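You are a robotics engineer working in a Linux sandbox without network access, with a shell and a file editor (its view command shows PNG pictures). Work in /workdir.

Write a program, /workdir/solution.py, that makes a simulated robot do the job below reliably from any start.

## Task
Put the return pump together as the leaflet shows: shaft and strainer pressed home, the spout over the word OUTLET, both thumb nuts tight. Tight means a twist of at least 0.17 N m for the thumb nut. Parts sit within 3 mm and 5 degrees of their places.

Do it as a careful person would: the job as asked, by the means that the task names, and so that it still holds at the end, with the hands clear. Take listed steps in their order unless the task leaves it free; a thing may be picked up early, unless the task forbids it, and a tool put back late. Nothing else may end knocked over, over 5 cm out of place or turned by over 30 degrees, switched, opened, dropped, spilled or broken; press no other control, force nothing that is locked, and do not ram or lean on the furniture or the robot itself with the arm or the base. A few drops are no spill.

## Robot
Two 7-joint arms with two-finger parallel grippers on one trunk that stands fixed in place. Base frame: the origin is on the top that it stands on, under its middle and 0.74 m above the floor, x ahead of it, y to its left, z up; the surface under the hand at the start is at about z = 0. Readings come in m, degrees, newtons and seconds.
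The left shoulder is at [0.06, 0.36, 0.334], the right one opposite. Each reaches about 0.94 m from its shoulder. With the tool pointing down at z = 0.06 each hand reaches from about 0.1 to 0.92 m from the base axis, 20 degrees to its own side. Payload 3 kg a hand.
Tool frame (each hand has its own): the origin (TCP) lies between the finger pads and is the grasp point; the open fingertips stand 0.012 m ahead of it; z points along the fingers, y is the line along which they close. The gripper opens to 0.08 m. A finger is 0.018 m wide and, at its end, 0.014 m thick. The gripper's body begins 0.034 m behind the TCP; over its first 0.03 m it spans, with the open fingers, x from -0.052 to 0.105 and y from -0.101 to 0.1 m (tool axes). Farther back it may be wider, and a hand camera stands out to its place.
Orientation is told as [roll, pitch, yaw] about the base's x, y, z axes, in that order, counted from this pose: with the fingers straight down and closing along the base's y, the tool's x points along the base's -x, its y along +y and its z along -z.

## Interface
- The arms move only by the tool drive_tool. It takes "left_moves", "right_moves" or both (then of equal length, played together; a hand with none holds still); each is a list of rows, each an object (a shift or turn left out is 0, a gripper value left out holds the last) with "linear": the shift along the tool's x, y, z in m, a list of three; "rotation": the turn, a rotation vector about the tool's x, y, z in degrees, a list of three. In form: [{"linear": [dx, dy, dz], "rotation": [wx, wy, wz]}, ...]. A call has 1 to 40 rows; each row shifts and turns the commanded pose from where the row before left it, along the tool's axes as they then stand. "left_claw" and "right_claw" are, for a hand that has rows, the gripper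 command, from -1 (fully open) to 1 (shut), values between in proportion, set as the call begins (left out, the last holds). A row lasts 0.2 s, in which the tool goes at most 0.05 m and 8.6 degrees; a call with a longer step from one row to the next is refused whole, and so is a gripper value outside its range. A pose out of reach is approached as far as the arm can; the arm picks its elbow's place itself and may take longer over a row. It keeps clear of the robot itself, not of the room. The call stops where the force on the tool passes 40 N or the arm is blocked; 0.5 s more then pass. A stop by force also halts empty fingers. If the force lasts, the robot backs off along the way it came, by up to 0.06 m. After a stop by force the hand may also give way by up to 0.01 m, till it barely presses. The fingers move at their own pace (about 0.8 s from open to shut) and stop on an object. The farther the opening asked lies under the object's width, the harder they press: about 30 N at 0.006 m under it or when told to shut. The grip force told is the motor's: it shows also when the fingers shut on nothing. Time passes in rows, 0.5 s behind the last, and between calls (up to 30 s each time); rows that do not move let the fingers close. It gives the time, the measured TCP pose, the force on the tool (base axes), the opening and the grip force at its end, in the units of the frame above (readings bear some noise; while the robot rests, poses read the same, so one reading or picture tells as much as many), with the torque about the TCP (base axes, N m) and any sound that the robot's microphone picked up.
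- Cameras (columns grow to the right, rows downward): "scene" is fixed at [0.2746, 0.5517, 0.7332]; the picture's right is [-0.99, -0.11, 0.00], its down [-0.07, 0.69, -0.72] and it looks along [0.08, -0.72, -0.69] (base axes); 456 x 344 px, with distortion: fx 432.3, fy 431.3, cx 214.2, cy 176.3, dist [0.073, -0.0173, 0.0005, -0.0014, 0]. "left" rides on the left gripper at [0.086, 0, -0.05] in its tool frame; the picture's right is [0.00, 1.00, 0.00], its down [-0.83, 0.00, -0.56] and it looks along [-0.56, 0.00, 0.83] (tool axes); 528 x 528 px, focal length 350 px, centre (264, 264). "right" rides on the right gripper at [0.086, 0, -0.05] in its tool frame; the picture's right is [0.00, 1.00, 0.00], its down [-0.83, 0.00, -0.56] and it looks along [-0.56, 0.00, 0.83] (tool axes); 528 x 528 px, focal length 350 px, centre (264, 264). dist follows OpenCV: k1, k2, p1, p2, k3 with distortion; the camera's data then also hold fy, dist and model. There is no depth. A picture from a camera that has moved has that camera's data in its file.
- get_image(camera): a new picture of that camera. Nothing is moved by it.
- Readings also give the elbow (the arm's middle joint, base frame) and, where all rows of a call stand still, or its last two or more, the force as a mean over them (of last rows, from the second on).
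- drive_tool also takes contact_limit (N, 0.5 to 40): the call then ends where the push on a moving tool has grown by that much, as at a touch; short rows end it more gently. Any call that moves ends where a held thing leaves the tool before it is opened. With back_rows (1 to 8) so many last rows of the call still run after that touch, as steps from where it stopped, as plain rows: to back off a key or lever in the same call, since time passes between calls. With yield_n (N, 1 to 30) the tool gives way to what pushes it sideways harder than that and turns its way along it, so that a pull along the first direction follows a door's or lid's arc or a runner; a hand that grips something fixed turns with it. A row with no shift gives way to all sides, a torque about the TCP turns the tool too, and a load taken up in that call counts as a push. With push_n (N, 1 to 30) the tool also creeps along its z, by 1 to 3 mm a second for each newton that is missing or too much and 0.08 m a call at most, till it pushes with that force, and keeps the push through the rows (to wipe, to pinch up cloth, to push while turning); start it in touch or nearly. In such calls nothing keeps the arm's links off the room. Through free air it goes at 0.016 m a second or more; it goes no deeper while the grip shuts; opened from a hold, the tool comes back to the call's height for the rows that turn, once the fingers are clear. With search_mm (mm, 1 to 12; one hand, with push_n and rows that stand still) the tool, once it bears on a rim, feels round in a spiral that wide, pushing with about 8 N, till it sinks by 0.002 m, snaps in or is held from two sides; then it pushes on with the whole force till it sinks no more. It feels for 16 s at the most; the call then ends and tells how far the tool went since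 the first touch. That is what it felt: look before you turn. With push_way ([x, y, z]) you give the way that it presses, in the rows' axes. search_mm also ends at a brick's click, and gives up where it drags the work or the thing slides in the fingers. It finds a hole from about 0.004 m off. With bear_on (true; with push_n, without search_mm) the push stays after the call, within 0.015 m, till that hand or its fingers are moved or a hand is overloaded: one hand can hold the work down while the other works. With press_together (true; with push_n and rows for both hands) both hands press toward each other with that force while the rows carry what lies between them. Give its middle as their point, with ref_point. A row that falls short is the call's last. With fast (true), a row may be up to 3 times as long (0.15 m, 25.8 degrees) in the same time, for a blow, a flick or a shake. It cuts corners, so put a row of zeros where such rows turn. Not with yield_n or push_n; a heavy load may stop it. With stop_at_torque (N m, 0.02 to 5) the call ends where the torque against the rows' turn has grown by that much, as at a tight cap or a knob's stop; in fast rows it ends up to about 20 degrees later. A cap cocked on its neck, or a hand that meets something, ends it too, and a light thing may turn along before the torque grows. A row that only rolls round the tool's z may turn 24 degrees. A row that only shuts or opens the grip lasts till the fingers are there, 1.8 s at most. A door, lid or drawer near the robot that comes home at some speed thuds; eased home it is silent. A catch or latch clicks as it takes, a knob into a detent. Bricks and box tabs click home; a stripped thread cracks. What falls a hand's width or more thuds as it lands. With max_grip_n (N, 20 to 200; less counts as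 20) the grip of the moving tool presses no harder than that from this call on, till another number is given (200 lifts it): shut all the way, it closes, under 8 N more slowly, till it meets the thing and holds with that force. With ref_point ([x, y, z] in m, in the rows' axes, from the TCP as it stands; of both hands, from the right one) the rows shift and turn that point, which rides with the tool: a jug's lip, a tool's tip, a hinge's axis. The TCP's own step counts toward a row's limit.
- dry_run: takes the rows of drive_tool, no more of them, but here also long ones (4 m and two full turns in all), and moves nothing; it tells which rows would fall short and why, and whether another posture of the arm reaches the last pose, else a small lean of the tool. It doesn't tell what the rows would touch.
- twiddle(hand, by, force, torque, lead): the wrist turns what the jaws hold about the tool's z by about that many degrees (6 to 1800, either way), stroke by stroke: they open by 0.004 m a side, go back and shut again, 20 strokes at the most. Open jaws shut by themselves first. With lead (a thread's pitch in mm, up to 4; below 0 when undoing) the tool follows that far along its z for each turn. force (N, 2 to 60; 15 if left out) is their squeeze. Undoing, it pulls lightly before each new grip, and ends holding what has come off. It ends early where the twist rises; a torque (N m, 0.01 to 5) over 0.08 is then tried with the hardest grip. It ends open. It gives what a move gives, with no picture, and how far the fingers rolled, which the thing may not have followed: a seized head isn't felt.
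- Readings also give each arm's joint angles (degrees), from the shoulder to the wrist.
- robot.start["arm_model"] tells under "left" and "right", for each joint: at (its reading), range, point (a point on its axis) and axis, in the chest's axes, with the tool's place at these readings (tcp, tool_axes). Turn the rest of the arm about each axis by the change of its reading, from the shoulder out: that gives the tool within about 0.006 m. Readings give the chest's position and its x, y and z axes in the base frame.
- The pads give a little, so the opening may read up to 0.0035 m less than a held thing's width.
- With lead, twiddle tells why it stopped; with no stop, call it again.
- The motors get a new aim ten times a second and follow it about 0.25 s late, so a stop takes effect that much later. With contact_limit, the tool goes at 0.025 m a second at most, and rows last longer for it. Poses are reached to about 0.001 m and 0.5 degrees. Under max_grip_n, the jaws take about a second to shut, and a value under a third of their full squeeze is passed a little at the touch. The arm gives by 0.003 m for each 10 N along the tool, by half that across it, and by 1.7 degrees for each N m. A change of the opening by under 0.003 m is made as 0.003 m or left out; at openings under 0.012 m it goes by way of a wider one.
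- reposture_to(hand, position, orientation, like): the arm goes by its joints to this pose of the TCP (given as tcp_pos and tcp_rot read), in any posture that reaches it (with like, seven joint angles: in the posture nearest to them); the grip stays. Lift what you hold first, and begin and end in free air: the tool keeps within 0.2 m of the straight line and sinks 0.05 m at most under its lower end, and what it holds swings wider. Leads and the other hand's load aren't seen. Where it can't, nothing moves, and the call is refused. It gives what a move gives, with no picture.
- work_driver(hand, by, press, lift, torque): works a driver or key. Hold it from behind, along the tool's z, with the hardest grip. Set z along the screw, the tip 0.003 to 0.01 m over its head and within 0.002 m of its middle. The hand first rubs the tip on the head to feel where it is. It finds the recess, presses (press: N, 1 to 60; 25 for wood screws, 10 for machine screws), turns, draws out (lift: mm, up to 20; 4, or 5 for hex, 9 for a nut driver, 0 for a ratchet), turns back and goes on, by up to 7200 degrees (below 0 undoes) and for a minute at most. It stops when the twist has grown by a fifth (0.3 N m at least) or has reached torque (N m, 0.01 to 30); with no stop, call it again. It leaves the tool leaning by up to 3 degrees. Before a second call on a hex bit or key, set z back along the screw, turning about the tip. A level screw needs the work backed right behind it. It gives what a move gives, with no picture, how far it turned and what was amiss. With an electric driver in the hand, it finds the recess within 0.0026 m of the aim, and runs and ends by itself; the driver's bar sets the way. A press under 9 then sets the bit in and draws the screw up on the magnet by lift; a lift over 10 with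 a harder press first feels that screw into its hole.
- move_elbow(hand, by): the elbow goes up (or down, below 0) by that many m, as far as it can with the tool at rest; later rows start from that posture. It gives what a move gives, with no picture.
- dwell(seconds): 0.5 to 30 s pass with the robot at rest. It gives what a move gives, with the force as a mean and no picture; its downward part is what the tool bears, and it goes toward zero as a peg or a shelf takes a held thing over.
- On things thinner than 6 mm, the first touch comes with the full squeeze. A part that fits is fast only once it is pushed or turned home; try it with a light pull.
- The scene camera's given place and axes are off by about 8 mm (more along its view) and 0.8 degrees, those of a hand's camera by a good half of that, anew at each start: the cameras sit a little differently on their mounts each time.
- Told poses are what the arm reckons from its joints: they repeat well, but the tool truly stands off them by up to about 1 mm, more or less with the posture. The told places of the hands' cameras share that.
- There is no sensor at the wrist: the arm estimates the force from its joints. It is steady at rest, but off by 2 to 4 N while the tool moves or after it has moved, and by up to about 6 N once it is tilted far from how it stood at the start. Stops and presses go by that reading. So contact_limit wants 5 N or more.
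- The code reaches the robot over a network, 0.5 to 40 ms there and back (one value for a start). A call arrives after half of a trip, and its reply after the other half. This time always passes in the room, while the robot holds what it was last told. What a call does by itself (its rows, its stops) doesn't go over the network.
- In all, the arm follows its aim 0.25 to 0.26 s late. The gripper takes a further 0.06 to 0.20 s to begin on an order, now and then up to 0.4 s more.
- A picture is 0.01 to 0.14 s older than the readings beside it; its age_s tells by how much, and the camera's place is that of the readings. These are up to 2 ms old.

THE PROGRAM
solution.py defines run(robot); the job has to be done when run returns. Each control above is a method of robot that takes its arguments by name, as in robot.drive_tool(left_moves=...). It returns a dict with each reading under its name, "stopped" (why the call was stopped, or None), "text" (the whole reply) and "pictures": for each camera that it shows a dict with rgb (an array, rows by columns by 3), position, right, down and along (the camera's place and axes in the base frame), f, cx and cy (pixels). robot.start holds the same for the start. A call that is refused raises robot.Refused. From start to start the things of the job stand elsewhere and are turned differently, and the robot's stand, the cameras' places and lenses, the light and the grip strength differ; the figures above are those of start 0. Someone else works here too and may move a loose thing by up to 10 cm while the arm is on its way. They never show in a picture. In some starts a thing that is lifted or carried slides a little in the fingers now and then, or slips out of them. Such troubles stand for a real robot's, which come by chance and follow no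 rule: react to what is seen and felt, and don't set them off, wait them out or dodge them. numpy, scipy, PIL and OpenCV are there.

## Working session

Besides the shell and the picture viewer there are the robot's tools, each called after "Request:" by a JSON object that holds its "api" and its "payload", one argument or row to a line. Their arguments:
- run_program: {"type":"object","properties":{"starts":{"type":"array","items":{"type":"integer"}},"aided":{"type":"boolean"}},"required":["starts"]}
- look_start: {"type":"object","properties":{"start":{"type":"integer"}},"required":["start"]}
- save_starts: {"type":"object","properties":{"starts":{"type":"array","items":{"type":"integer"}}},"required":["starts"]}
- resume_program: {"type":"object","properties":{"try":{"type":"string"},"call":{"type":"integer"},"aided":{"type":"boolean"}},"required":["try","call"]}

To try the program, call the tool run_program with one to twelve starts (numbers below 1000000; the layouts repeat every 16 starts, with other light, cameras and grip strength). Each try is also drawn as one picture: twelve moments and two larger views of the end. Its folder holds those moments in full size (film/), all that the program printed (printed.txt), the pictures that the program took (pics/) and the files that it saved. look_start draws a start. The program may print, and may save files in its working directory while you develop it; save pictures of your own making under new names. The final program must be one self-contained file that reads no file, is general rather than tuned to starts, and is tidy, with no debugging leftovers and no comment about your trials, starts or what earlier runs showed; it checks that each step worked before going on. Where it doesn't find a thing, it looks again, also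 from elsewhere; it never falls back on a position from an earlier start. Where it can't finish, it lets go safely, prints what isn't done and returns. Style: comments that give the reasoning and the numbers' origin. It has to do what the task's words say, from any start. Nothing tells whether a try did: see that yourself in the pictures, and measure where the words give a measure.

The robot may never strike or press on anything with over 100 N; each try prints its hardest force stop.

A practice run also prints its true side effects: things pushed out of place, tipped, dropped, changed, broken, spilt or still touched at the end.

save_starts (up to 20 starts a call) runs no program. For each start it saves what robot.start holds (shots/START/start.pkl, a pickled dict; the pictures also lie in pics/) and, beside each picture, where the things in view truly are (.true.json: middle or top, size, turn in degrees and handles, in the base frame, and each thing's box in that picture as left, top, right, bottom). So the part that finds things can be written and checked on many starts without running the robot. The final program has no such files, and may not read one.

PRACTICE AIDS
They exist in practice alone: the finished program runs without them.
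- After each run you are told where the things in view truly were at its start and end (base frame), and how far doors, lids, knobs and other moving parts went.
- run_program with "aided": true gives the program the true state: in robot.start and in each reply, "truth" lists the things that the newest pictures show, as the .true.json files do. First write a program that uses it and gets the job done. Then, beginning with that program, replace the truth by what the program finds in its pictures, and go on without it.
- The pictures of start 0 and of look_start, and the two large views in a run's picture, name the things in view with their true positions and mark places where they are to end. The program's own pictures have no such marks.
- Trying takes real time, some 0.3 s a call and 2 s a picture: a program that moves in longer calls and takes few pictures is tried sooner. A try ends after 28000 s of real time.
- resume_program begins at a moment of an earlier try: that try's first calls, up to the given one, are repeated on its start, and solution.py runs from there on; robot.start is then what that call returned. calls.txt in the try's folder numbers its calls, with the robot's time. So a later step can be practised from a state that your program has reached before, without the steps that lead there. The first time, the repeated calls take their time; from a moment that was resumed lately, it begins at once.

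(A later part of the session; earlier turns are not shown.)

```bash
cd /workdir && wc -l src/*.py && cat src/a_geom.py src/b_arm.py
```

```text
   126 src/a_geom.py
   134 src/b_arm.py
   298 src/c_move.py
   161 src/d_shapes.py
   246 src/e_view.py
   184 src/f_parts.py
   200 src/g_plan.py
   379 src/h_look.py
   145 src/i_carry.py
   253 src/j_fit.py
   106 src/k_screw.py
    44 src/z_run.py
  2276 total
"""Put the return pump together as its leaflet shows.

The order is shaft, impeller, seal ring, cover, both thumb nuts, strainer. The hand cameras look over
the bench, and measured outlines of the things are fitted to the pictures. Each part is taken by the
hand that reaches it best, seen in that hand together with the pump, felt into its seat, and seen
there before the next one is begun. A part that has been moved, or has slipped, is looked for again.
"""
import collections
import copy
import itertools
import re

import cv2
import numpy as np
from scipy.spatial.transform import Rotation

HANDS = ("left", "right")
EX, EY, EZ = np.eye(3)
MM = 0.001


class Trouble(Exception):
    """A step did not work; the text says what was seen or felt."""


# ------------------------------------------------------------------ geometry
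# Poses are 4 x 4 matrices in the base frame, lengths in m, angles in degrees.

POINTING_DOWN = np.diag([-1.0, 1.0, -1.0])  # the tool's axes at [0, 0, 0]


def unit(v):
    return v / np.maximum(np.linalg.norm(v, axis=-1, keepdims=True), 1e-12)


def length(v):
    return np.linalg.norm(v, axis=-1)


def turn(axis, degrees):
    """Rotation matrices about one axis, for one angle or an array of them."""
    angle = np.radians(np.asarray(degrees, float))[..., None, None]
    cross = np.cross(np.eye(3), axis)
    return np.eye(3) + np.sin(angle) * cross + (1 - np.cos(angle)) * (cross @ cross)


def pose(position=(0, 0, 0), axes=np.eye(3)):
    matrix = np.eye(4)
    matrix[:3, :3], matrix[:3, 3] = axes, position
    return matrix


def shifted(matrix, by):
    return pose(matrix[:3, 3] + by, matrix[:3, :3])


def apply(matrix, points):
    return np.asarray(points) @ matrix[:3, :3].T + matrix[:3, 3]


def inverse(matrix):
    return pose(-matrix[:3, :3].T @ matrix[:3, 3], matrix[:3, :3].T)


def rotvec(axes):
    return Rotation.from_matrix(axes).as_rotvec(degrees=True)


def from_rotvec(vector):
    return Rotation.from_rotvec(vector, degrees=True).as_matrix()


def angle_between(a, b):
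    return np.degrees(np.arctan2(length(np.cross(a, b)), np.dot(a, b)))


def heading(v):
    return np.degrees(np.arctan2(v[1], v[0]))


def wrapped(degrees):
    return (degrees + 180) % 360 - 180


def apart(a, b):
    """The distance and the angle between two poses."""
    return length(a[:3, 3] - b[:3, 3]), length(rotvec(a[:3, :3].T @ b[:3, :3]))


def between(a, b, share):
    """The pose that lies this share of the way from a to b."""
    axes = a[:3, :3] @ from_rotvec(share * rotvec(a[:3, :3].T @ b[:3, :3]))
    return pose(a[:3, 3] + share * (b[:3, 3] - a[:3, 3]), axes)


class Convex:
    """An obstacle bounded by planes. Near its edges the distance comes out too small, which is safe."""

    def __init__(self, frame, normals, offsets, top=0.0):
        self.top = top
        self.normals = np.asarray(normals, float) @ frame[:3, :3].T
        self.offsets = np.asarray(offsets, float) + self.normals @ frame[:3, 3]

    @classmethod
    def around(cls, frame, points, more_normals=()):
        """The hull of some points, bounded in 26 directions."""
        normals = [n for n in itertools.product((-1, 0, 1), repeat=3) if any(n)]
        normals = unit(np.array(normals + list(more_normals), float))
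        return cls(frame, normals, (np.asarray(points) @ normals.T).max(0), apply(frame, points)[:, 2].max())

    @classmethod
    def box(cls, frame, low, high):
        return cls.around(frame, list(itertools.product(*zip(low, high))))

    @classmethod
    def round(cls, frame, profile, sides=8):
        """A body of revolution with this outline of (radius, height) pairs."""
        turns = turn(EZ, np.arange(sides) * 360 / sides)
        (wide, low), (narrow, high) = profile[:2]
        return cls.around(frame, np.vstack([turns @ (radius, 0, z) for radius, z in profile]),
                          turns @ (high - low, 0, wide - narrow))

    def distance(self, points):
        return (points @ self.normals.T - self.offsets).max(-1)


# ------------------------------------------------------------------ the arms
# Link lengths, read from the joint points in robot.start["arm_model"].
UPPER_ARM, FOREARM, ELBOW_OFFSET, WRIST_OFFSET, WRIST_TO_TCP = 0.316, 0.384, 0.0825, 0.088, 0.207

# Balls that cover an arm: (link, centre in that link's frame, radius), sized from pictures of it.
# Link 0 is the foot, with its origin at the shoulder; link 7 is the tool.
BALLS = [(0, (0, 0, -0.30), 0.085), (0, (-0.07, 0, -0.31), 0.095), (0, (0, 0, -0.23), 0.07),
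         (0, (0, 0, -0.16), 0.065), (0, (0, 0, -0.09), 0.07),
         (1, (0, -0.062, 0), 0.068), (1, (0, 0.062, 0), 0.068),
         (2, (0, 0, 0.09), 0.068), (2, (0, 0, 0.16), 0.062), (2, (0, 0, 0.23), 0.062),
         (3, (0, -0.05, 0), 0.062), (3, (0, 0.05, 0), 0.062),
         (5, (0, 0, -0.30), 0.062), (5, (0, 0, -0.23), 0.06), (5, (0, 0.02, -0.16), 0.055),
         (5, (0, 0.065, -0.11), 0.04), (5, (0, 0.075, -0.06), 0.042), (5, (0, 0.07, 0), 0.055),
         (6, (0, 0, 0), 0.055), (6, (-0.088, 0, -0.03), 0.055), (6, (-0.088, 0, 0.02), 0.052),
         (7, (0, 0, -0.135), 0.05), (7, (-0.04, 0.045, -0.12), 0.033), (7, (-0.04, -0.045, -0.12), 0.033),
         (7, (0, -0.07, -0.068), 0.04), (7, (0, -0.025, -0.068), 0.042),
         (7, (0, 0.025, -0.068), 0.042), (7, (0, 0.07, -0.068), 0.04),
         (7, (-0.036, 0, -0.058), 0.03), (7, (0.052, 0, -0.075), 0.018), (7, (0.092, 0, -0.056), 0.026),
         (7, (0, -0.035, -0.012), 0.026), (7, (0, 0.035, -0.012), 0.026)]
BALL_LINK = np.array([ball[0] for ball in BALLS])
BALL_CENTRE = np.array([ball[1] for ball in BALLS], float)
BALL_RADIUS = np.array([ball[2] for ball in BALLS])
BALL_IS_HAND = (BALL_LINK == 7) & (BALL_CENTRE[:, 2] > -0.1)


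def box_skin(low, high, spacing):
    """Points on the faces of a box."""
    ticks = [np.linspace(a, b, int(np.ceil((b - a) / spacing)) + 1) for a, b in zip(low, high)]
    points = np.array(list(itertools.product(*ticks)))
    return points[(np.isclose(points, low) | np.isclose(points, high)).any(1)]


# The gripper's body, the lump on its back and its camera, in the tool's frame.
HAND_BOXES = [box_skin((-0.022, -0.102, -0.1), (0.022, 0.102, -0.034), 0.018),
              box_skin((-0.052, -0.02, -0.1), (0.03, 0.02, -0.036), 0.018),
              box_skin((0.072, -0.016, -0.075), (0.108, 0.016, -0.036), 0.018)]
HAND_SKIN = np.vstack(HAND_BOXES)
# A finger is 18 mm wide, 14 mm thick at its tip and 26 mm at its root.
FINGER = np.vstack([box_skin((-0.009, 0, -0.012), (0.009, 0.014, 0.012), 0.004),
                    box_skin((-0.011, 0.002, -0.034), (0.011, 0.026, -0.022), 0.012)])


def finger_skin(opening):
    """Points on both fingers."""
    finger = FINGER + EY * opening / 2
    return np.vstack([finger, finger * (1, -1, 1)])


class Arm:
    """Forward and inverse kinematics of one arm, in the joint angles that the robot tells."""

    def __init__(self, hand, start):
        model = start["arm_model"][hand]
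        self.shoulder = np.array(model["point"][0]) + start["chest position"]
        self.low, self.high = np.array(model["range"]).T
        mirror = np.sign(model["axis"][0][2])  # the left arm counts its roll joints the other way
        self.sign = np.array([mirror, 1, mirror, 1, mirror, 1, mirror])

    def frames(self, joints):
        """Axes and origins of links 0 to 7, for rows of joint angles."""
        q = np.atleast_2d(joints) * self.sign
        axes = [np.broadcast_to(np.eye(3), (len(q), 3, 3))]
        for k in range(7):
            axes.append(axes[-1] @ turn(EY if k % 2 else EZ, q[:, k]))
        shoulder = np.broadcast_to(self.shoulder, (len(q), 3))
        elbow = shoulder + axes[3] @ (ELBOW_OFFSET, 0, UPPER_ARM)
        wrist = elbow + axes[4] @ (-ELBOW_OFFSET, 0, FOREARM)
        tcp = wrist + axes[6] @ (-WRIST_OFFSET, 0, WRIST_TO_TCP)
        return np.stack(axes, 1), np.stack([shoulder] * 3 + [elbow] * 2 + [wrist] * 2 + [tcp], 1)

    def tool(self, joints):
        axes, origins = self.frames(joints)
        return pose(origins[0, 7], axes[0, 7])

    def balls(self, joints):
        axes, origins = self.frames(joints)
        return origins[:, BALL_LINK] + np.einsum("nbij,bj->nbi", axes[:, BALL_LINK], BALL_CENTRE)

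    def slack(self, joints):
        """How far each posture is from its nearest joint stop."""
        return np.minimum(joints - self.low, self.high - joints).min(-1)

    def postures(self, tool, step=4.0):
        """Postures that reach a pose: with the last joint fixed, the others follow in closed form."""
        q7 = np.arange(self.low[6], self.high[6], step) * self.sign[6]
        axes6 = tool[:3, :3] @ turn(EZ, -q7)
        to_shoulder = self.shoulder - (tool[:3, 3] - axes6 @ (-WRIST_OFFSET, 0, WRIST_TO_TCP))
        upper, fore = np.hypot(UPPER_ARM, ELBOW_OFFSET), np.hypot(FOREARM, ELBOW_OFFSET)
        straight = np.arctan2(ELBOW_OFFSET, UPPER_ARM) + np.arctan2(ELBOW_OFFSET, FOREARM)
        found = []
        with np.errstate(invalid="ignore"):
            # The distance from wrist to shoulder sets the elbow's bend.
            cosine = (length(to_shoulder) ** 2 - upper ** 2 - fore ** 2) / (2 * upper * fore)
            q4 = np.degrees(straight + np.arccos(cosine))
            v4 = -turn(EY, -q4) @ (ELBOW_OFFSET, 0, UPPER_ARM) - (-ELBOW_OFFSET, 0, FOREARM)
            v6 = np.einsum("nji,nj->ni", axes6, to_shoulder)
            # That same line, seen from links 4 and 6, sets the two joints between them.
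            spread = np.arccos(v4[:, 2] / np.hypot(v6[:, 0], v6[:, 2]))
            for wrist_side in (1, -1):
                q6 = np.degrees(np.arctan2(-v6[:, 0], v6[:, 2]) + wrist_side * spread)
                v5 = np.einsum("nij,nj->ni", turn(EY, q6), v6)
                q5 = np.degrees(np.arctan2(0, v4[:, 0]) - np.arctan2(v5[:, 1], v5[:, 0]))
                axes3 = axes6 @ turn(EY, -q6) @ turn(EZ, -q5) @ turn(EY, -q4)
                for side in (1, -1):
                    q1 = np.degrees(np.arctan2(side * axes3[:, 1, 2], side * axes3[:, 0, 2]))
                    q2 = side * np.degrees(np.arccos(np.clip(axes3[:, 2, 2], -1, 1)))
                    q3 = np.degrees(np.arctan2(side * axes3[:, 2, 1], -side * axes3[:, 2, 0]))
                    found.append(np.c_[q1, q2, q3, q4, q5, q6, q7])
        joints = np.vstack(found) * self.sign
        joints = joints[np.isfinite(joints).all(1)]
        joints = self.low + (joints - self.low) % 360
        return joints[self.slack(joints) > 0]

    def jacobian(self, joints):
        axes, origins = self.frames(joints)
        about = np.stack([axes[:, k + 1, :, 1 if k % 2 else 2] for k in range(7)], 1) * self.sign[:, None]
        through = origins[:, [0, 0, 0, 4, 5, 5, 7]]
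        return np.concatenate([np.cross(about, origins[:, 7:] - through), about], 2).transpose(0, 2, 1)

    def nearby(self, joints, tool):
        """The postures next to the given ones that reach a pose; NaN where there is none."""
        joints = np.atleast_2d(joints).astype(float)
        for _ in range(6):
            axes, origins = self.frames(joints)
            twist = np.radians(rotvec(tool[:3, :3] @ axes[:, 7].transpose(0, 2, 1)))
            miss = np.c_[tool[:3, 3] - origins[:, 7], twist]
            jacobian = self.jacobian(joints)
            square = jacobian @ jacobian.transpose(0, 2, 1) + 1e-5 * np.eye(6)
            step = jacobian.transpose(0, 2, 1) @ np.linalg.solve(square, miss[..., None])
            joints = joints + np.clip(np.degrees(step[..., 0]), -20, 20)
        joints[length(miss) > 0.002] = np.nan
        return joints
```

```bash
cd /workdir && cat src/c_move.py
```

```text
# ------------------------------------------------------------------ moving without knocking things
OPEN = 0.08  # the gripper's full opening
STILL = {"linear": [0, 0, 0], "rotation": [0, 0, 0]}
NO_LOAD = np.zeros((0, 3))
# The trunk as the hand cameras show it: a round foot, a bracket and a pole that leans back by 7 degrees.
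TRUNK = [Convex.round(pose(), ((0.049, 0), (0.049, 0.055), (0.04, 0.09))),
         Convex.box(pose(), (-0.135, -0.026, 0.088), (0.072, 0.026, 0.108)),
         Convex.box(pose((-0.012, 0, 0.1), turn(EY, -7)), (-0.022, -0.022, 0), (0.022, 0.022, 1.0))]
# The robot keeps a hand out of a cone round each arm's foot; dry_run tells its size.
FEET = [Convex.round(pose((0.06, side * 0.36, 0)), ((0.1, 0), (0.086, 0.14)), 24) for side in (1, -1)]
# A wall stands behind the bench, beyond the leaflet.
WALL = Convex(pose(), [-EX], [-0.78])
# Folded out to its own side, an arm leaves the whole work area to the other one.
PARKED = np.array([-95.0, -15, 0, 125, 0, 70, 0])
# A posture in the middle of the work area, with all joints far from their stops.
READY = np.array([35.0, 10, 0, 125, 0, 45, -45])
# Loose parts stand up to 92 mm tall and may have been moved, so free travel stays above them.
TRAVEL_FLOOR = 0.095
TRAVEL_MARGIN = 0.025
# The robot keeps its own distance from itself: a little in straight moves, more when it changes posture.
OWN_MARGIN, REPOSTURE_MARGIN = 0.01, 0.022
# Pairs of balls of one arm that can meet.
_near, _far = np.meshgrid(np.arange(len(BALLS)), np.arange(len(BALLS)), indexing="ij")
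_can_meet = (((BALL_LINK[_near] <= 2) & (BALL_LINK[_far] >= 5) & (BALL_CENTRE[_far, 2] > -0.2))
             | (np.isin(BALL_LINK[_near], (3, 5)) & (BALL_CENTRE[_near, 2] < -0.1) & BALL_IS_HAND[_far]))
SELF_PAIRS = _near[_can_meet], _far[_can_meet]


def other(hand):
    return HANDS[1 - HANDS.index(hand)]


def shortfall(value, wanted):
    """0 from the wanted value on, rising to 1 where nothing is left."""
    return np.clip(1 - value / wanted, 0, None) ** 2


class Mover:
    """Both arms, the obstacles known so far, and the robot's latest readings."""

    def __init__(self, robot):
        self.robot = robot
        self.now = dict(robot.start)
        self.arms = {hand: Arm(hand, robot.start) for hand in HANDS}
        self.obstacles = {}  # name: Convex pieces
        self.load = dict.fromkeys(HANDS, NO_LOAD)  # points of a held part, tool frame
        self.aim = dict.fromkeys(HANDS)  # the commanded pose of each tool, where it is known
        self.sounds = []  # of catches: "snap" as one takes, "pop" as it lets go
        self.random = np.random.default_rng(0)

    def call(self, control, **arguments):
        try:
            reply = getattr(self.robot, control)(**arguments)
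        except self.robot.Refused as refusal:
            raise Trouble(f"{control} was refused: {refusal}") from refusal
        self.now = {**{name: value for name, value in self.now.items() if "mean" not in name}, **reply}
        self.sounds += re.findall("snap|pop", str(reply.get("heard", "")))
        return reply

    def tool(self, hand):
        axes = Rotation.from_euler("xyz", self.now[hand + "_tcp_rot"], degrees=True).as_matrix()
        return pose(self.now[hand + "_tcp_pos"], axes @ POINTING_DOWN)

    def joints(self, hand):
        return np.array(self.now[hand + "_joint angles"], float)

    def gap(self, hand):
        return self.now[hand + "_finger_gap"]

    def force(self, hand):
        """The mean force on the tool at rest, which is steady; a move that ends with resting rows tells it too."""
        if hand + "_mean force" not in self.now:
            self.drive(hand, [STILL] * 3)
        return np.array(self.now[hand + "_mean force"], float)

    # -- clearances

    def pieces(self, skip=()):
        return [piece for name, pieces in self.obstacles.items() if name not in skip for piece in pieces] + [WALL]

    def hand_room(self, tool, opening, skip=()):
        """Clearance of the gripper's body, and of its fingers, which may come close to the table."""
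        rooms = []
        for skin, lift in ((HAND_SKIN, 0.0), (finger_skin(opening), 0.01)):
            points = apply(tool, skin)
            rooms += [points[:, 2].min() + lift] + [p.distance(points).min() for p in self.pieces(skip)]
            rooms += [p.distance(points).min() - 4 * MM for p in TRUNK]
            rooms += [p.distance(points).min() + lift for p in FEET]
        return min(rooms)

    def arm_room(self, hand, joints, travelling=True, neighbour=None, own_margin=REPOSTURE_MARGIN):
        """Clearance of each posture; at work the gripper itself is left to hand_room."""
        arm = self.arms[hand]
        balls = arm.balls(joints)
        near, far = SELF_PAIRS
        room = (length(balls[:, near] - balls[:, far]) - BALL_RADIUS[near] - BALL_RADIUS[far]).min(1)
        moving = BALL_LINK > 0
        centres, radii, is_hand = balls[:, moving], BALL_RADIUS[moving], BALL_IS_HAND[moving]
        if len(self.load[hand]):
            axes, origins = arm.frames(joints)
            held = origins[:, 7:] + self.load[hand] @ axes[:, 7].transpose(0, 2, 1)
            fixed = BALL_LINK <= 2
            room = np.minimum(room, (length(held[:, :, None] - balls[:, None, fixed])
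                                     - BALL_RADIUS[fixed]).min((1, 2)))
            centres = np.concatenate([centres, held], 1)
            radii, is_hand = np.r_[radii, np.zeros(held.shape[1])], np.r_[is_hand, np.ones(held.shape[1], bool)]
        others = self.arms[other(hand)].balls(self.joints(other(hand)) if neighbour is None else neighbour)[0]
        room = np.minimum(room, (length(centres[:, :, None] - others) - radii[:, None] - BALL_RADIUS).min((1, 2)))
        if not travelling:
            centres, radii = centres[:, ~is_hand], radii[~is_hand]
        for piece in TRUNK:
            room = np.minimum(room, (piece.distance(centres) - radii).min(1))
        room = room - own_margin
        floor = TRAVEL_FLOOR - TRAVEL_MARGIN if travelling else 0.0
        room = np.minimum(room, (centres[..., 2] - floor - radii).min(1))
        for piece in self.pieces():
            room = np.minimum(room, (piece.distance(centres) - radii).min(1))
        return room

    def best_posture(self, hand, tools, start=None):
        """Cost and posture at the first of some poses that the arm is to pass in straight lines."""
        arm, neighbour = self.arms[hand], self.parked(other(hand), tools[-1][:3, 3])
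        joints = arm.postures(tools[-1], step=6.0)
        joints = joints[arm.slack(joints) > 3]
        cost = np.zeros(len(joints))
        for k, tool in enumerate(tools[::-1]):
            if k and len(joints):
                joints = arm.nearby(joints, tool)
                reached = np.nan_to_num(arm.slack(joints), nan=-1) > 3
                joints, cost = joints[reached], cost[reached]
            if not len(joints):
                return np.inf, None
            room = self.arm_room(hand, joints, k == len(tools) - 1, neighbour, OWN_MARGIN)
            # Near a singular posture the arm follows straight lines badly and misjudges forces.
            agility = np.linalg.svd(arm.jacobian(joints) * np.array([1, 1, 1, 0.3, 0.3, 0.3])[:, None])[1][:, -1]
            here = 6 * shortfall(room, 0.04) + 4 * shortfall(arm.slack(joints), 22) + 6 * shortfall(agility, 0.07)
            joints, cost = joints[room > 0.004], np.maximum(cost, here)[room > 0.004]
        if not len(joints):
            return np.inf, None
        # Prefer the elbow up, as the robot itself does, and a short way there.
        start = self.joints(hand) if start is None else start
        cost = cost + (joints[:, 2] / 90) ** 2 + (joints[:, 1] / 120) ** 2 + np.abs(joints - start).max(1) / 300
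        return cost.min(), joints[cost.argmin()]

    # -- travel in joint space

    def path(self, hand, goal):
        """Joint waypoints with clear straight ways between them: a low detour, else two growing trees."""
        arm, start = self.arms[hand], self.joints(hand)
        ends = np.array([start, goal])
        end_room = self.arm_room(hand, ends)

        def clear(a, b):
            way = np.linspace(a, b, int(np.abs(b - a).max() / 2) + 2)
            # The margin builds up gradually from an end that is itself close to something.
            from_ends = np.abs(way[:, None] - ends).max(2)
            wanted = np.minimum(TRAVEL_MARGIN, (end_room - 0.003 + from_ends * 0.0006).min(1))
            return (self.arm_room(hand, way) >= wanted).all()

        if clear(start, goal):
            return [goal]
        detours = start + self.random.uniform(0.1, 0.9, (400, 1)) * (goal - start)
        detours += self.random.normal(size=(400, 7)) * np.linspace(3, 30, 400)[:, None]
        detours = detours[(arm.slack(detours) > 5) & (self.arm_room(hand, detours) > TRAVEL_MARGIN)]
        effort = length(detours[:, None] - ends).sum(1) + 300 * arm.frames(detours)[1][:, 7, 2]
        for detour in detours[effort.argsort()[:80]]:
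            if clear(start, detour) and clear(detour, goal):
                return [detour, goal]
        trees = [[[start]], [[goal]]]  # each branch lists the waypoints from its root
        for attempt in range(900):
            grown, facing = trees[attempt % 2], trees[1 - attempt % 2]
            aim = self.random.normal(ends[attempt % 2] * 0.5 + ends.mean(0) * 0.5, 25 + attempt / 10)
            aim = np.clip(aim, arm.low + 8, arm.high - 8)
            branch = min(grown, key=lambda b: length(b[-1] - aim))
            point = branch[-1] + (aim - branch[-1]) * min(1, self.random.uniform(15, 70) / length(aim - branch[-1]))
            if not clear(branch[-1], point):
                continue
            grown.append(branch + [point])
            partner = min(facing, key=lambda b: length(b[-1] - point))
            if clear(point, partner[-1]):
                way = grown[-1] + partner[::-1]
                way = way[::-1] if attempt % 2 else way
                short, k = [], 0
                while k < len(way) - 1:
                    k = next(j for j in range(len(way) - 1, k, -1) if j == k + 1 or clear(way[k], way[j]))
                    short.append(way[k])
                return short
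        raise Trouble(f"no clear way for the {hand} arm")

    def travel(self, hand, goal):
        """Go to a posture, in legs so short that the robot takes each by the direct way that was checked."""
        for corner in self.path(hand, goal):
            start = self.joints(hand)
            if np.abs(corner - start).max() > 1:
                for joints in np.linspace(start, corner, int(np.abs(corner - start).max() / 50) + 2)[1:]:
                    self.leg(hand, joints)

    def leg(self, hand, joints, halve=2):
        """Rows carry a part gently, but only reposture_to also sets the elbow; each stands in for the other."""
        arm = self.arms[hand]
        tools = [arm.tool(q) for q in np.linspace(self.joints(hand), joints, 5)[1:]]
        if len(self.load[hand]) and self.in_reach(hand, *tools):
            self.glide(hand, *tools, step=0.02)
            if np.abs(self.joints(hand) - joints).max() < 12:
                return
        angles = Rotation.from_matrix(tools[-1][:3, :3] @ POINTING_DOWN).as_euler("xyz", degrees=True)
        try:
            reply = self.call("reposture_to", hand=hand, position=tools[-1][:3, 3].tolist(),
                              orientation=angles.tolist(), like=joints.tolist())
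        except Trouble:
            if halve and np.abs(self.joints(hand) - joints).max() > 15:
                self.leg(hand, (self.joints(hand) + joints) / 2, halve - 1)
                return self.leg(hand, joints, halve - 1)
            reply = self.glide(hand, tools[-1])
        self.aim[hand] = None if reply["stopped"] else tools[-1]
        if reply["stopped"] or np.abs(self.joints(hand) - joints).max() > 35:
            raise Trouble(f"the {hand} arm did not arrive: {reply['stopped']}")

    def parked(self, hand, point):
        """The posture in which this arm is least in the way of work at a point: turned right away from it."""
        here, way = self.joints(hand), (point - self.arms[hand].shoulder)[:2] * (1, self.arms[hand].sign[0])
        folded = here[0] < -75 and np.abs(here - PARKED)[1:].max() < 20
        if len(self.load[hand]) or (folded and length(way) > 0.33):
            return here  # with a part in its hand, too, it stays where it is
        return PARKED if length(way) > 0.33 else np.r_[np.clip(heading(way) - 180, -150, -80), PARKED[1:]]

    def make_way(self, hand, point):
        """Park the other arm, so that this one can work at a point."""
        goal = self.parked(other(hand), point)
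        if np.abs(self.joints(other(hand)) - goal).max() > 20:
            self.travel(other(hand), goal)

    def go(self, hand, way):
        """Bring a hand to the first of some poses, in a posture from which it can pass through the others."""
        self.make_way(hand, way[-1][:3, 3])
        joints = self.best_posture(hand, way)[1]
        if joints is None:
            raise Trouble(f"the {hand} arm has no posture for that")
        self.travel(hand, joints)

    # -- straight moves

    def commanded(self, hand):
        """Rows count from the commanded pose, which friction and contact keep a little off the true one."""
        return self.tool(hand) if self.aim[hand] is None else self.aim[hand]

    def rows(self, hand, targets, step):
        """The robot rounds each row to 0.1 mm, so what one row loses by that is made up in the next."""
        rows, start = [], self.commanded(hand)
        here = start
        for target in targets:
            distance, angle = apart(start, target)
            count = int(max(distance / step, angle / 8) - 0.01) + 1
            for k in range(1, count + 1):
                move = inverse(here) @ between(start, target, k / count)
                linear, rotation = move[:3, 3].round(4), rotvec(move[:3, :3]).round(1)
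                rows.append({"linear": linear.tolist(), "rotation": rotation.tolist()})
                here = here @ pose(linear, from_rotvec(rotation))
            start = target
        return rows

    def drive(self, hand, rows, opening=None, **options):
        if opening is not None:
            options[hand + "_claw"] = float(np.clip(1 - 2 * opening / OPEN, -1, 1))
        reply = self.call("drive_tool", **{hand + "_moves": rows}, **options)
        if reply["stopped"] or "push_n" in options or "out of reach" in reply["text"]:
            self.aim[hand] = None
        elif self.aim[hand] is not None:
            for row in rows:
                self.aim[hand] = self.aim[hand] @ pose(row["linear"], from_rotvec(row["rotation"]))
        return reply

    def line(self, hand, *targets, step=0.025, rest=0, **options):
        """Go through some poses in straight lines, unless something stops the hand."""
        self.aim[hand] = self.commanded(hand)
        rows = self.rows(hand, targets, step) + [STILL] * rest
        for first in range(0, len(rows), 40):
            reply = self.drive(hand, rows[first:first + 40], **options)
            if self.aim[hand] is None:
                break
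        return reply

    def glide(self, hand, *targets, **options):
        """A straight move that is to meet nothing."""
        reply = self.line(hand, *targets, **options)
        if reply["stopped"] or length((self.tool(hand) - targets[-1])[:3, 3]) > 6 * MM:
            self.aim[hand] = None
            raise Trouble(f"the {hand} hand did not arrive: {reply['stopped'] or 'out of reach'}")
        return reply

    def in_reach(self, hand, *targets):
        rows = self.rows(hand, targets, 0.04)
        return len(rows) <= 40 and "fall short" not in self.call("dry_run", **{hand + "_moves": rows})["text"]

    def fingers(self, hand, opening, **options):
        return self.drive(hand, [STILL], opening, **options)
```

```bash
cd /workdir && cat src/g_plan.py src/i_carry.py
```

```text
# ------------------------------------------------------------------ choosing a hand and a grip
STAND_OFF = 0.06  # from this far before a grip, the hand's camera has the part in the middle of its picture
TIPS = np.array([[0.009, 0, 0.012], [-0.009, 0, 0.012]])  # the corners of the fingertips
# Costs of a plan: up to EASY no joint, obstacle or lean is near its limit; beyond HOPELESS it is not tried.
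EASY, HOPELESS = 6.0, 16.0
# A way to take a part: the pose of the point between the pads, the part's width there, how far below that
# point the fingertips may reach, an extra cost, and how far behind that point the TCP stays.
Grip = collections.namedtuple("Grip", "pinch width depth cost back", defaults=[0.0])


def grip(height, tilt=0.0, spin=0.0):
    """A tool pose in a part's frame: the TCP on its axis, the fingers leaning about their closing line."""
    return pose(EZ * height, turn(EZ, spin) @ POINTING_DOWN @ turn(EY, tilt))


def centring_grips(part, where):
    """The grips that centre a part at rest between the pads; leaning ones reach no deeper than a straight one."""
    lying = abs(where[2, 2]) < 0.9
    tools = [where @ grip(part.grip_at, tilt, spin) for tilt in range(-180, 180, 15)
             for spin in range(0, 360, 180 if lying else 30)]
    return [Grip(tool, part.width, np.inf if lying else 0.012, 0) for tool in tools
            if angle_between(tool[:3, 2], -EZ) < (62 if lying else 47)]


def pinches(ring, where):
    """Squeezed from outside the ring gives way, so it is pinched by its wall, 5 mm from the fingertips."""
    walls = [where @ grip(ring.grip_at, 0, spin) @ pose(EY * side * RING.solids[0].radius)
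             for spin in range(0, 360, 15) for side in (1, -1)]
    return [Grip(wall @ pose(axes=turn(EY, tilt)), ring.width, 0.008, 0, back=0.007)
            for wall in walls for tilt in range(-45, 46, 15)]


def rough_grips(part, where):
    """Grips from any side, to get a part that is not upright out of a corner; it may twist as they close."""
    if where[2, 2] > 0.9 or part.shape in (RING, COVER):
        return []
    skin, middle, found = apply(where, part.skin), part.shape.middle[2], []
    # Beyond these leans the camera, or the gripper's back, meets the bench.
    for spin, tilt in itertools.product(range(0, 360, 15), (-50, -25, 0, 25, 50)):
        axes = level_axes(where) @ turn(EZ, spin) @ POINTING_DOWN @ turn(EY, tilt)
        lengthwise = abs(axes[:, 1] @ where[:3, 2]) > 0.6
        if part.shape is STRAINER and lengthwise:
            continue  # a finger would go into its open end, and carry it off
        for along in (0, 0.01 - middle, middle - 0.01) if middle > 0.025 and not lengthwise else (0,):
            point = apply(where, EZ * (middle + along))
            local = (skin - point) @ axes
            between_pads = local[np.abs(local[:, 0]) < 0.011, 1]
            for depth, aside in itertools.product((np.inf, 5 * MM), (0, 0.01, -0.01)):
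                width = np.ptp(between_pads) + 2 * abs(aside)
                centre = point + axes[:, 1] * ((between_pads.min() + between_pads.max()) / 2 + aside)
                cost = 1 + 3 * abs(np.sin(np.radians(2 * spin))) + (depth < np.inf) + 200 * abs(aside) + 30 * abs(along)
                found += [Grip(pose(centre, axes), width, depth, cost)] * int(width < OPEN - 0.012)
    return found


def lean_cost(tool, lying):
    """A part that lies has to be turned upright, so leaning by 45 degrees at both ends is normal for it."""
    return (angle_between(tool[:3, 2], -EZ) / (60 if lying else 45)) ** 2


def lifted(tool, part, held, level):
    """The tool pose raised until the part in it, and the fingers, are at least at this level."""
    lowest = min(apply(tool @ inverse(held), part.shape.corners)[:, 2].min(), tool[2, 3] - 0.02)
    return shifted(tool, EZ * max(0.0, level - lowest))


class Plan:
    """One hand takes a part where it has a certain width, and brings it to a target pose."""

    def __init__(self, cost, hand=None, held=None, width=0.0):
        self.cost, self.hand, self.width = cost, hand, width
        self.target, self.is_relay, self.troubles, self.sink = None, False, 0, 0.0
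        self.held = held  # the tool's pose in the part's frame
        # Wide enough for some millimetres of error; inside the ring there is less room.
        self.opening = min(OPEN, width + (0.012 if width < 0.005 else 0.018))

    def by(self, hand):
        plan = copy.copy(self)
        plan.hand = hand
        return plan


class Planner(Mover):
    def __init__(self, robot):
        super().__init__(robot)
        self.setbacks = []  # (hand, tool pose) of grips and seats that did not work out
        self.costs = {}  # of the ways weighed for the present choice

    def misses(self, hand, tool):
        """How often much the same pose of this hand has not worked out."""
        gaps = [apart(failed, tool) for who, failed in self.setbacks if who == hand]
        return sum(distance < 0.03 and angle < 25 for distance, angle in gaps)

    def options(self, part, where, grips=None):
        """Plans that begin with these grips, each raised until the fingers clear the bench, boards and rails."""
        grips = (pinches if part.shape is RING else centring_grips)(part, where) if grips is None else grips
        corners, plans = apply(where, part.shape.corners), []
        supports = [piece for piece in self.pieces([part.name])
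                    if piece.top < max(corners[:, 2].min(), 0) + 0.012 and piece.distance(corners).min() < 0.04]
        for pinch, width, depth, cost, back in grips:
            tool, plan = pinch @ pose((0, 0, -back)), Plan(cost, width=width)
            tips = apply(tool, TIPS)[:, 2].min()
            raised = max(0, pinch[2, 3] - depth - tips, 0.5 * MM - tips)
            fingers = apply(tool, np.vstack([finger_skin(plan.opening), finger_skin(width)]))
            for piece in supports:
                over = piece.distance(fingers * (1, 1, 0) + EZ * (piece.top - MM)) < 0.5 * MM
                raised = max(raised, piece.top + 0.5 * MM - fingers[over, 2].min(initial=1))
            plan.held, bite = inverse(where) @ shifted(tool, EZ * raised), pinch[2, 3] - tips - raised
            if bite > MM and part.hull.distance(apply(plan.held, HAND_SKIN)).min() > 4 * MM:
                # With little of the pads below the part's middle, the fingers are to feel for what is under it.
                plan.sink = 3 * MM if bite < 4 * MM else 0.0
                plan.cost += lean_cost(tool, abs(where[2, 2]) < 0.9) * (1 + shortfall(bite, 6 * MM) * 4)
                plan.cost += 3 * shortfall(bite, 6 * MM)
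                plans += [plan.by(hand) for hand in HANDS]
        return plans

    def way_to_grip(self, tool):
        """Free air, stand-off and grip."""
        stand_off = tool @ pose((0, 0, -STAND_OFF))
        return [shifted(stand_off, EZ * max(0.03, TRAVEL_FLOOR + 0.05 - stand_off[2, 3])), stand_off, tool]

    def way_to_target(self, part, held, target):
        """Free air and target."""
        tool = target @ held
        level = max([TRAVEL_FLOOR] + [piece.top + 0.028 for piece in self.pieces([part.name])
                                      if piece.distance(target[:3, 3] * (1, 1, 0) + EZ * (piece.top - MM)) < 0.05])
        return [lifted(tool, part, held, level), tool]

    def way_cost(self, hand, part, way, opening):
        key = hand, len(way), opening, (way[-1].round(3) + 0.0).tobytes()
        if key not in self.costs:
            tools = [way[-2]] + [shifted(way[-1], EZ * rise) for rise in (2 * MM, 0.04)]
            room = min(self.hand_room(tool, opening, [part.name]) for tool in tools)
            self.costs[key] = np.inf if room < 1.5 * MM else (
                self.best_posture(hand, way, start=READY)[0] + 2 * shortfall(room, 0.012)
                + 2 * self.misses(hand, way[-1]))
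        return self.costs[key]

    def plan_target(self, part, taken, targets, best):
        """A better plan than the best so far, with this grip and one of some target poses, or else that one."""
        for target in targets:
            tool = target @ taken.held
            cost = taken.cost + lean_cost(tool, abs(taken.held[2, 2]) < 0.8)
            if cost + 0.4 < best.cost and angle_between(tool[:3, 2], -EZ) < 65:
                way = self.way_to_target(part, taken.held, target)
                cost += self.way_cost(taken.hand, part, way, taken.width + 0.008)
                if cost < best.cost:
                    best = copy.copy(taken)
                    best.cost, best.target = cost, target
        return best

    def plan(self, part, where, options, targets, worst):
        """The cheapest of some grips with one of some target poses, if one costs less than the worst."""
        best = Plan(worst)
        for taken in sorted(map(copy.copy, options), key=lambda plan: plan.cost):
            downward = any(angle_between((target @ taken.held)[:3, 2], -EZ) < 65 for target in targets)
            if downward and taken.cost + 1.0 < best.cost:
                taken.cost += self.way_cost(taken.hand, part, self.way_to_grip(where @ taken.held), taken.opening)
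                best = self.plan_target(part, taken, targets, best)
        return best if best.hand else None

    def free_places(self, part, near, count):
        """Places on the bench, well inside its edges and reach, with room all round; the nearest first."""
        points = grid((0.2, -0.33), (0.44, 0.33), 0.03).reshape(-1, 3) + EZ * 0.009
        room = np.min([piece.distance(points) for piece in self.pieces([part.name]) + TRUNK], 0)
        cost = length(points - near) + 3 * np.clip(0.11 - room, 0, None)
        places = []
        for point in points[room > 0.05][cost[room > 0.05].argsort()]:
            if all(length(point[:2] - place) > 0.1 for place in places):
                places.append(point[:2])
        return places[:count]

    def choose(self, part, seats):
        """Straight to its seat if that goes well; else first to where the part can be taken better."""
        self.costs, options = {}, self.options(part, part.where)
        best = self.plan(part, part.where, options, seats, HOPELESS)
        if best and best.cost < EASY:
            return best
        # Setting a part down needs no precision, so an awkward grip counts for less there.
        worst = best.cost - 2.5 if best else HOPELESS
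        options += self.options(part, part.where, rough_grips(part, part.where))
        # What lies is laid down again, and the rest as it was at first.
        upright = part.where[2, 2]
        lean = next((lean for lean, _ in part.rests if lean % 180 and abs(upright) < 0.9), part.rests[0][0])
        for place in self.free_places(part, part.middle, 3):
            for yaw in range(0, 360 if lean or not part.is_round else 1, 45):
                rest = part.resting(place, yaw, lean)
                onward = self.plan(part, rest, self.options(part, rest), seats, min(worst, EASY))
                # A hand cannot lean enough to lay down what stands on its head, but it can tip it past its balance.
                laid = part.resting(place, yaw, 125) if upright < -0.9 else rest
                targets = part.spun(laid) if abs(upright) > 0.9 else [laid]
                relay = onward and self.plan(part, part.where, options, targets,
                                             min(HOPELESS, (worst - onward.cost) * 3))
                if relay:
                    best, worst, relay.is_relay = relay, onward.cost + relay.cost / 3, True
            if worst < EASY - 1:
                break
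        return best


# ------------------------------------------------------------------ taking, carrying and putting down
TOUCH = 7.0  # N; the force reading itself wanders by up to 4 N while the tool moves


class Carrier(Watcher):
    def __init__(self, robot):
        super().__init__(robot)
        self.carried = None  # the plan of the part that is in a hand

    def holds(self, hand):
        """Whether anything is between the shut fingers: empty ones read 0, a pinched ring 2 mm or more."""
        if self.now[hand + "_grasp_force"] < 10:
            self.fingers(hand, 0)  # a stop by force halts the fingers where they are
        return self.gap(hand) > MM

    def check_hold(self, plan):
        """The pads give by up to 3.5 mm. A part that is only to be laid elsewhere may be held in any way."""
        if not self.holds(plan.hand):
            raise Trouble("it has left the fingers")
        gap = self.gap(plan.hand)
        if not plan.is_relay and not min(0.7 * plan.width, plan.width - 4 * MM) < gap < plan.width + 4 * MM:
            plan.is_relay = True
            raise Trouble("it sits askew in the fingers")

    def reach(self, part):
        """Bring a hand to just before a grip, and give its plan; None if things are not where they were thought."""
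        plan = self.choose(part, part.seats(self.body.where))
        if plan is None:
            self.note(part, None)
            raise Trouble("no grip on it is in reach")
        hand = plan.hand
        self.go(hand, self.way_to_grip(part.where @ plan.held))
        self.fingers(hand, OPEN)
        view = self.picture(hand)
        if not self.still_there(part, view) or self.neighbours_moved(part, view):
            return None
        way = self.way_to_grip(part.where @ plan.held)
        self.fingers(hand, plan.opening)
        if not self.in_reach(hand, *way):
            self.setbacks.append((hand, way[-1]))
            return None
        self.glide(hand, *way[:2])
        if self.still_there(part, self.picture(hand)):
            return plan
        self.withdraw(hand)
        return None

    def take(self, part, plan):
        hand, tool = plan.hand, part.where @ plan.held
        self.line(hand, self.way_to_grip(tool)[1], shifted(tool, EZ * plan.sink), step=3 * MM, contact_limit=TOUCH + 3)
        if plan.sink and self.aim[hand] is not None:
            self.line(hand, shifted(tool, -EZ * plan.sink), step=MM, contact_limit=TOUCH)
            self.line(hand, self.tool(hand))
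        arrived = apart(self.tool(hand), tool)[0] < 3 * MM + plan.sink / 3
        if arrived:
            self.fingers(hand, 0)
        narrowest = 0.3 * part.width if plan.is_relay else min(0.7 * part.width, part.width - 3.5 * MM)
        if not arrived or not narrowest < self.gap(hand) < min(plan.width + 4 * MM, plan.opening - 3 * MM):
            self.setbacks.append((hand, tool))
            self.fingers(hand, plan.opening)
            raise Trouble("the fingers did not get hold of it")
        self.carried, self.load[hand] = plan, apply(inverse(plan.held), part.shape.corners[::3])
        self.note(part, None)
        # First straight up, out of the shaft's socket.
        self.glide(hand, shifted(tool, EZ * (0.025 if part is self.shaft else 0.01)), step=4 * MM)
        self.withdraw(hand)

    def withdraw(self, hand, skip=(), rise=0.0):
        """Into free air: straight up if there is room for that, else back along the fingers first."""
        start, ways = self.commanded(hand), []
        for corner in (start, start @ pose((0, 0, -STAND_OFF))):
            lowest = apply(corner, np.vstack([finger_skin(OPEN), HAND_SKIN, self.load[hand]]))[:, 2].min()
            up = max(TRAVEL_FLOOR - lowest, start[2, 3] + rise - corner[2, 3], 0)
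            ways.append([corner, shifted(corner, EZ * up)])
        rooms = [min(self.hand_room(between(a, b, share), self.gap(hand), skip)
                     for a, b in ((start, way[0]), way) for share in (0.4, 0.7, 1)) for way in ways]
        if rooms[0] < 2 * MM and rooms[1] > rooms[0] + MM:
            ways = ways[1:]
        if apart(start, ways[0][-1])[0] > MM:
            shorter = [[way[0], between(*way, 0.6)] for way in ways]
            way = next((way for way in ways + shorter if self.in_reach(hand, *way)), ways[0])
            self.glide(hand, *way, step=0.012)

    def carry(self, part, plan):
        """To free air above the plan's target."""
        way = self.way_to_target(part, plan.held, plan.target)
        self.go(plan.hand, way)
        if not self.in_reach(plan.hand, *way):
            self.setbacks.append((plan.hand, way[-1]))
            raise Trouble("the arm cannot bring it down there")
        self.glide(plan.hand, way[0])
        self.check_hold(plan)

    def let_go(self, part, plan):
        """Take the load off the arm first, or it would spring on as the fingers open."""
        hand = plan.hand
        self.line(hand, self.tool(hand), step=MM)
        self.fingers(hand, max(self.gap(hand) + 0.011, 0.0125) if part is not self.ring else 0.0125)
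        self.carried, self.load[hand] = None, NO_LOAD
        self.note(part, self.tool(hand) @ inverse(plan.held))
        self.withdraw(hand, [part.name], rise=STAND_OFF)

    def set_down(self, part, plan):
        self.carry(part, plan)
        tool = plan.target @ plan.held
        # It may have slid or swung down in the fingers, so the last 40 mm are felt for.
        self.glide(plan.hand, shifted(tool, EZ * 0.04), step=0.012)
        self.line(plan.hand, shifted(tool, -EZ * MM), step=1.5 * MM, contact_limit=TOUCH)
        self.let_go(part, plan)
        self.note(part, plan.target)
        self.still_there(part, self.picture(plan.hand))

    def replan(self, part, targets, worst):
        """Find the part in the hand the best of some targets; False if none costs less than the worst."""
        self.costs, self.carried.cost = {}, 0.0
        best = self.plan_target(part, self.carried, targets, Plan(worst))
        self.carried = best if best.hand else self.carried
        return best.hand is not None

    def put_aside(self, part):
        """Lay the part in the hand on a free place."""
        places = self.free_places(part, self.tool(self.carried.hand)[:3, 3], 4)
        self.carried.is_relay = True
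        for lean, _ in part.rests:
            rests = [rest for place in places for yaw in range(0, 360, 30)
                     for rest in part.spun(part.resting(place, yaw, lean))]
            if self.replan(part, rests, HOPELESS):
                return self.set_down(part, self.carried)
        raise Trouble("there is no place to put it down")

    def recover(self, part):
        """After trouble both hands go up into free air; a part that is still held gets a new target."""
        plan = self.carried
        if plan and not self.holds(plan.hand):
            part.last_seen = self.tool(plan.hand)[:3, 3]
            self.carried, self.load[plan.hand] = None, NO_LOAD
        for hand in HANDS:
            self.withdraw(hand, [part.name])
        if self.carried:
            plan.troubles += 1
            seats = part.seats(self.body.where)
            if plan.is_relay or plan.troubles > 2 or not self.replan(part, seats, HOPELESS):
                self.put_aside(part)
```

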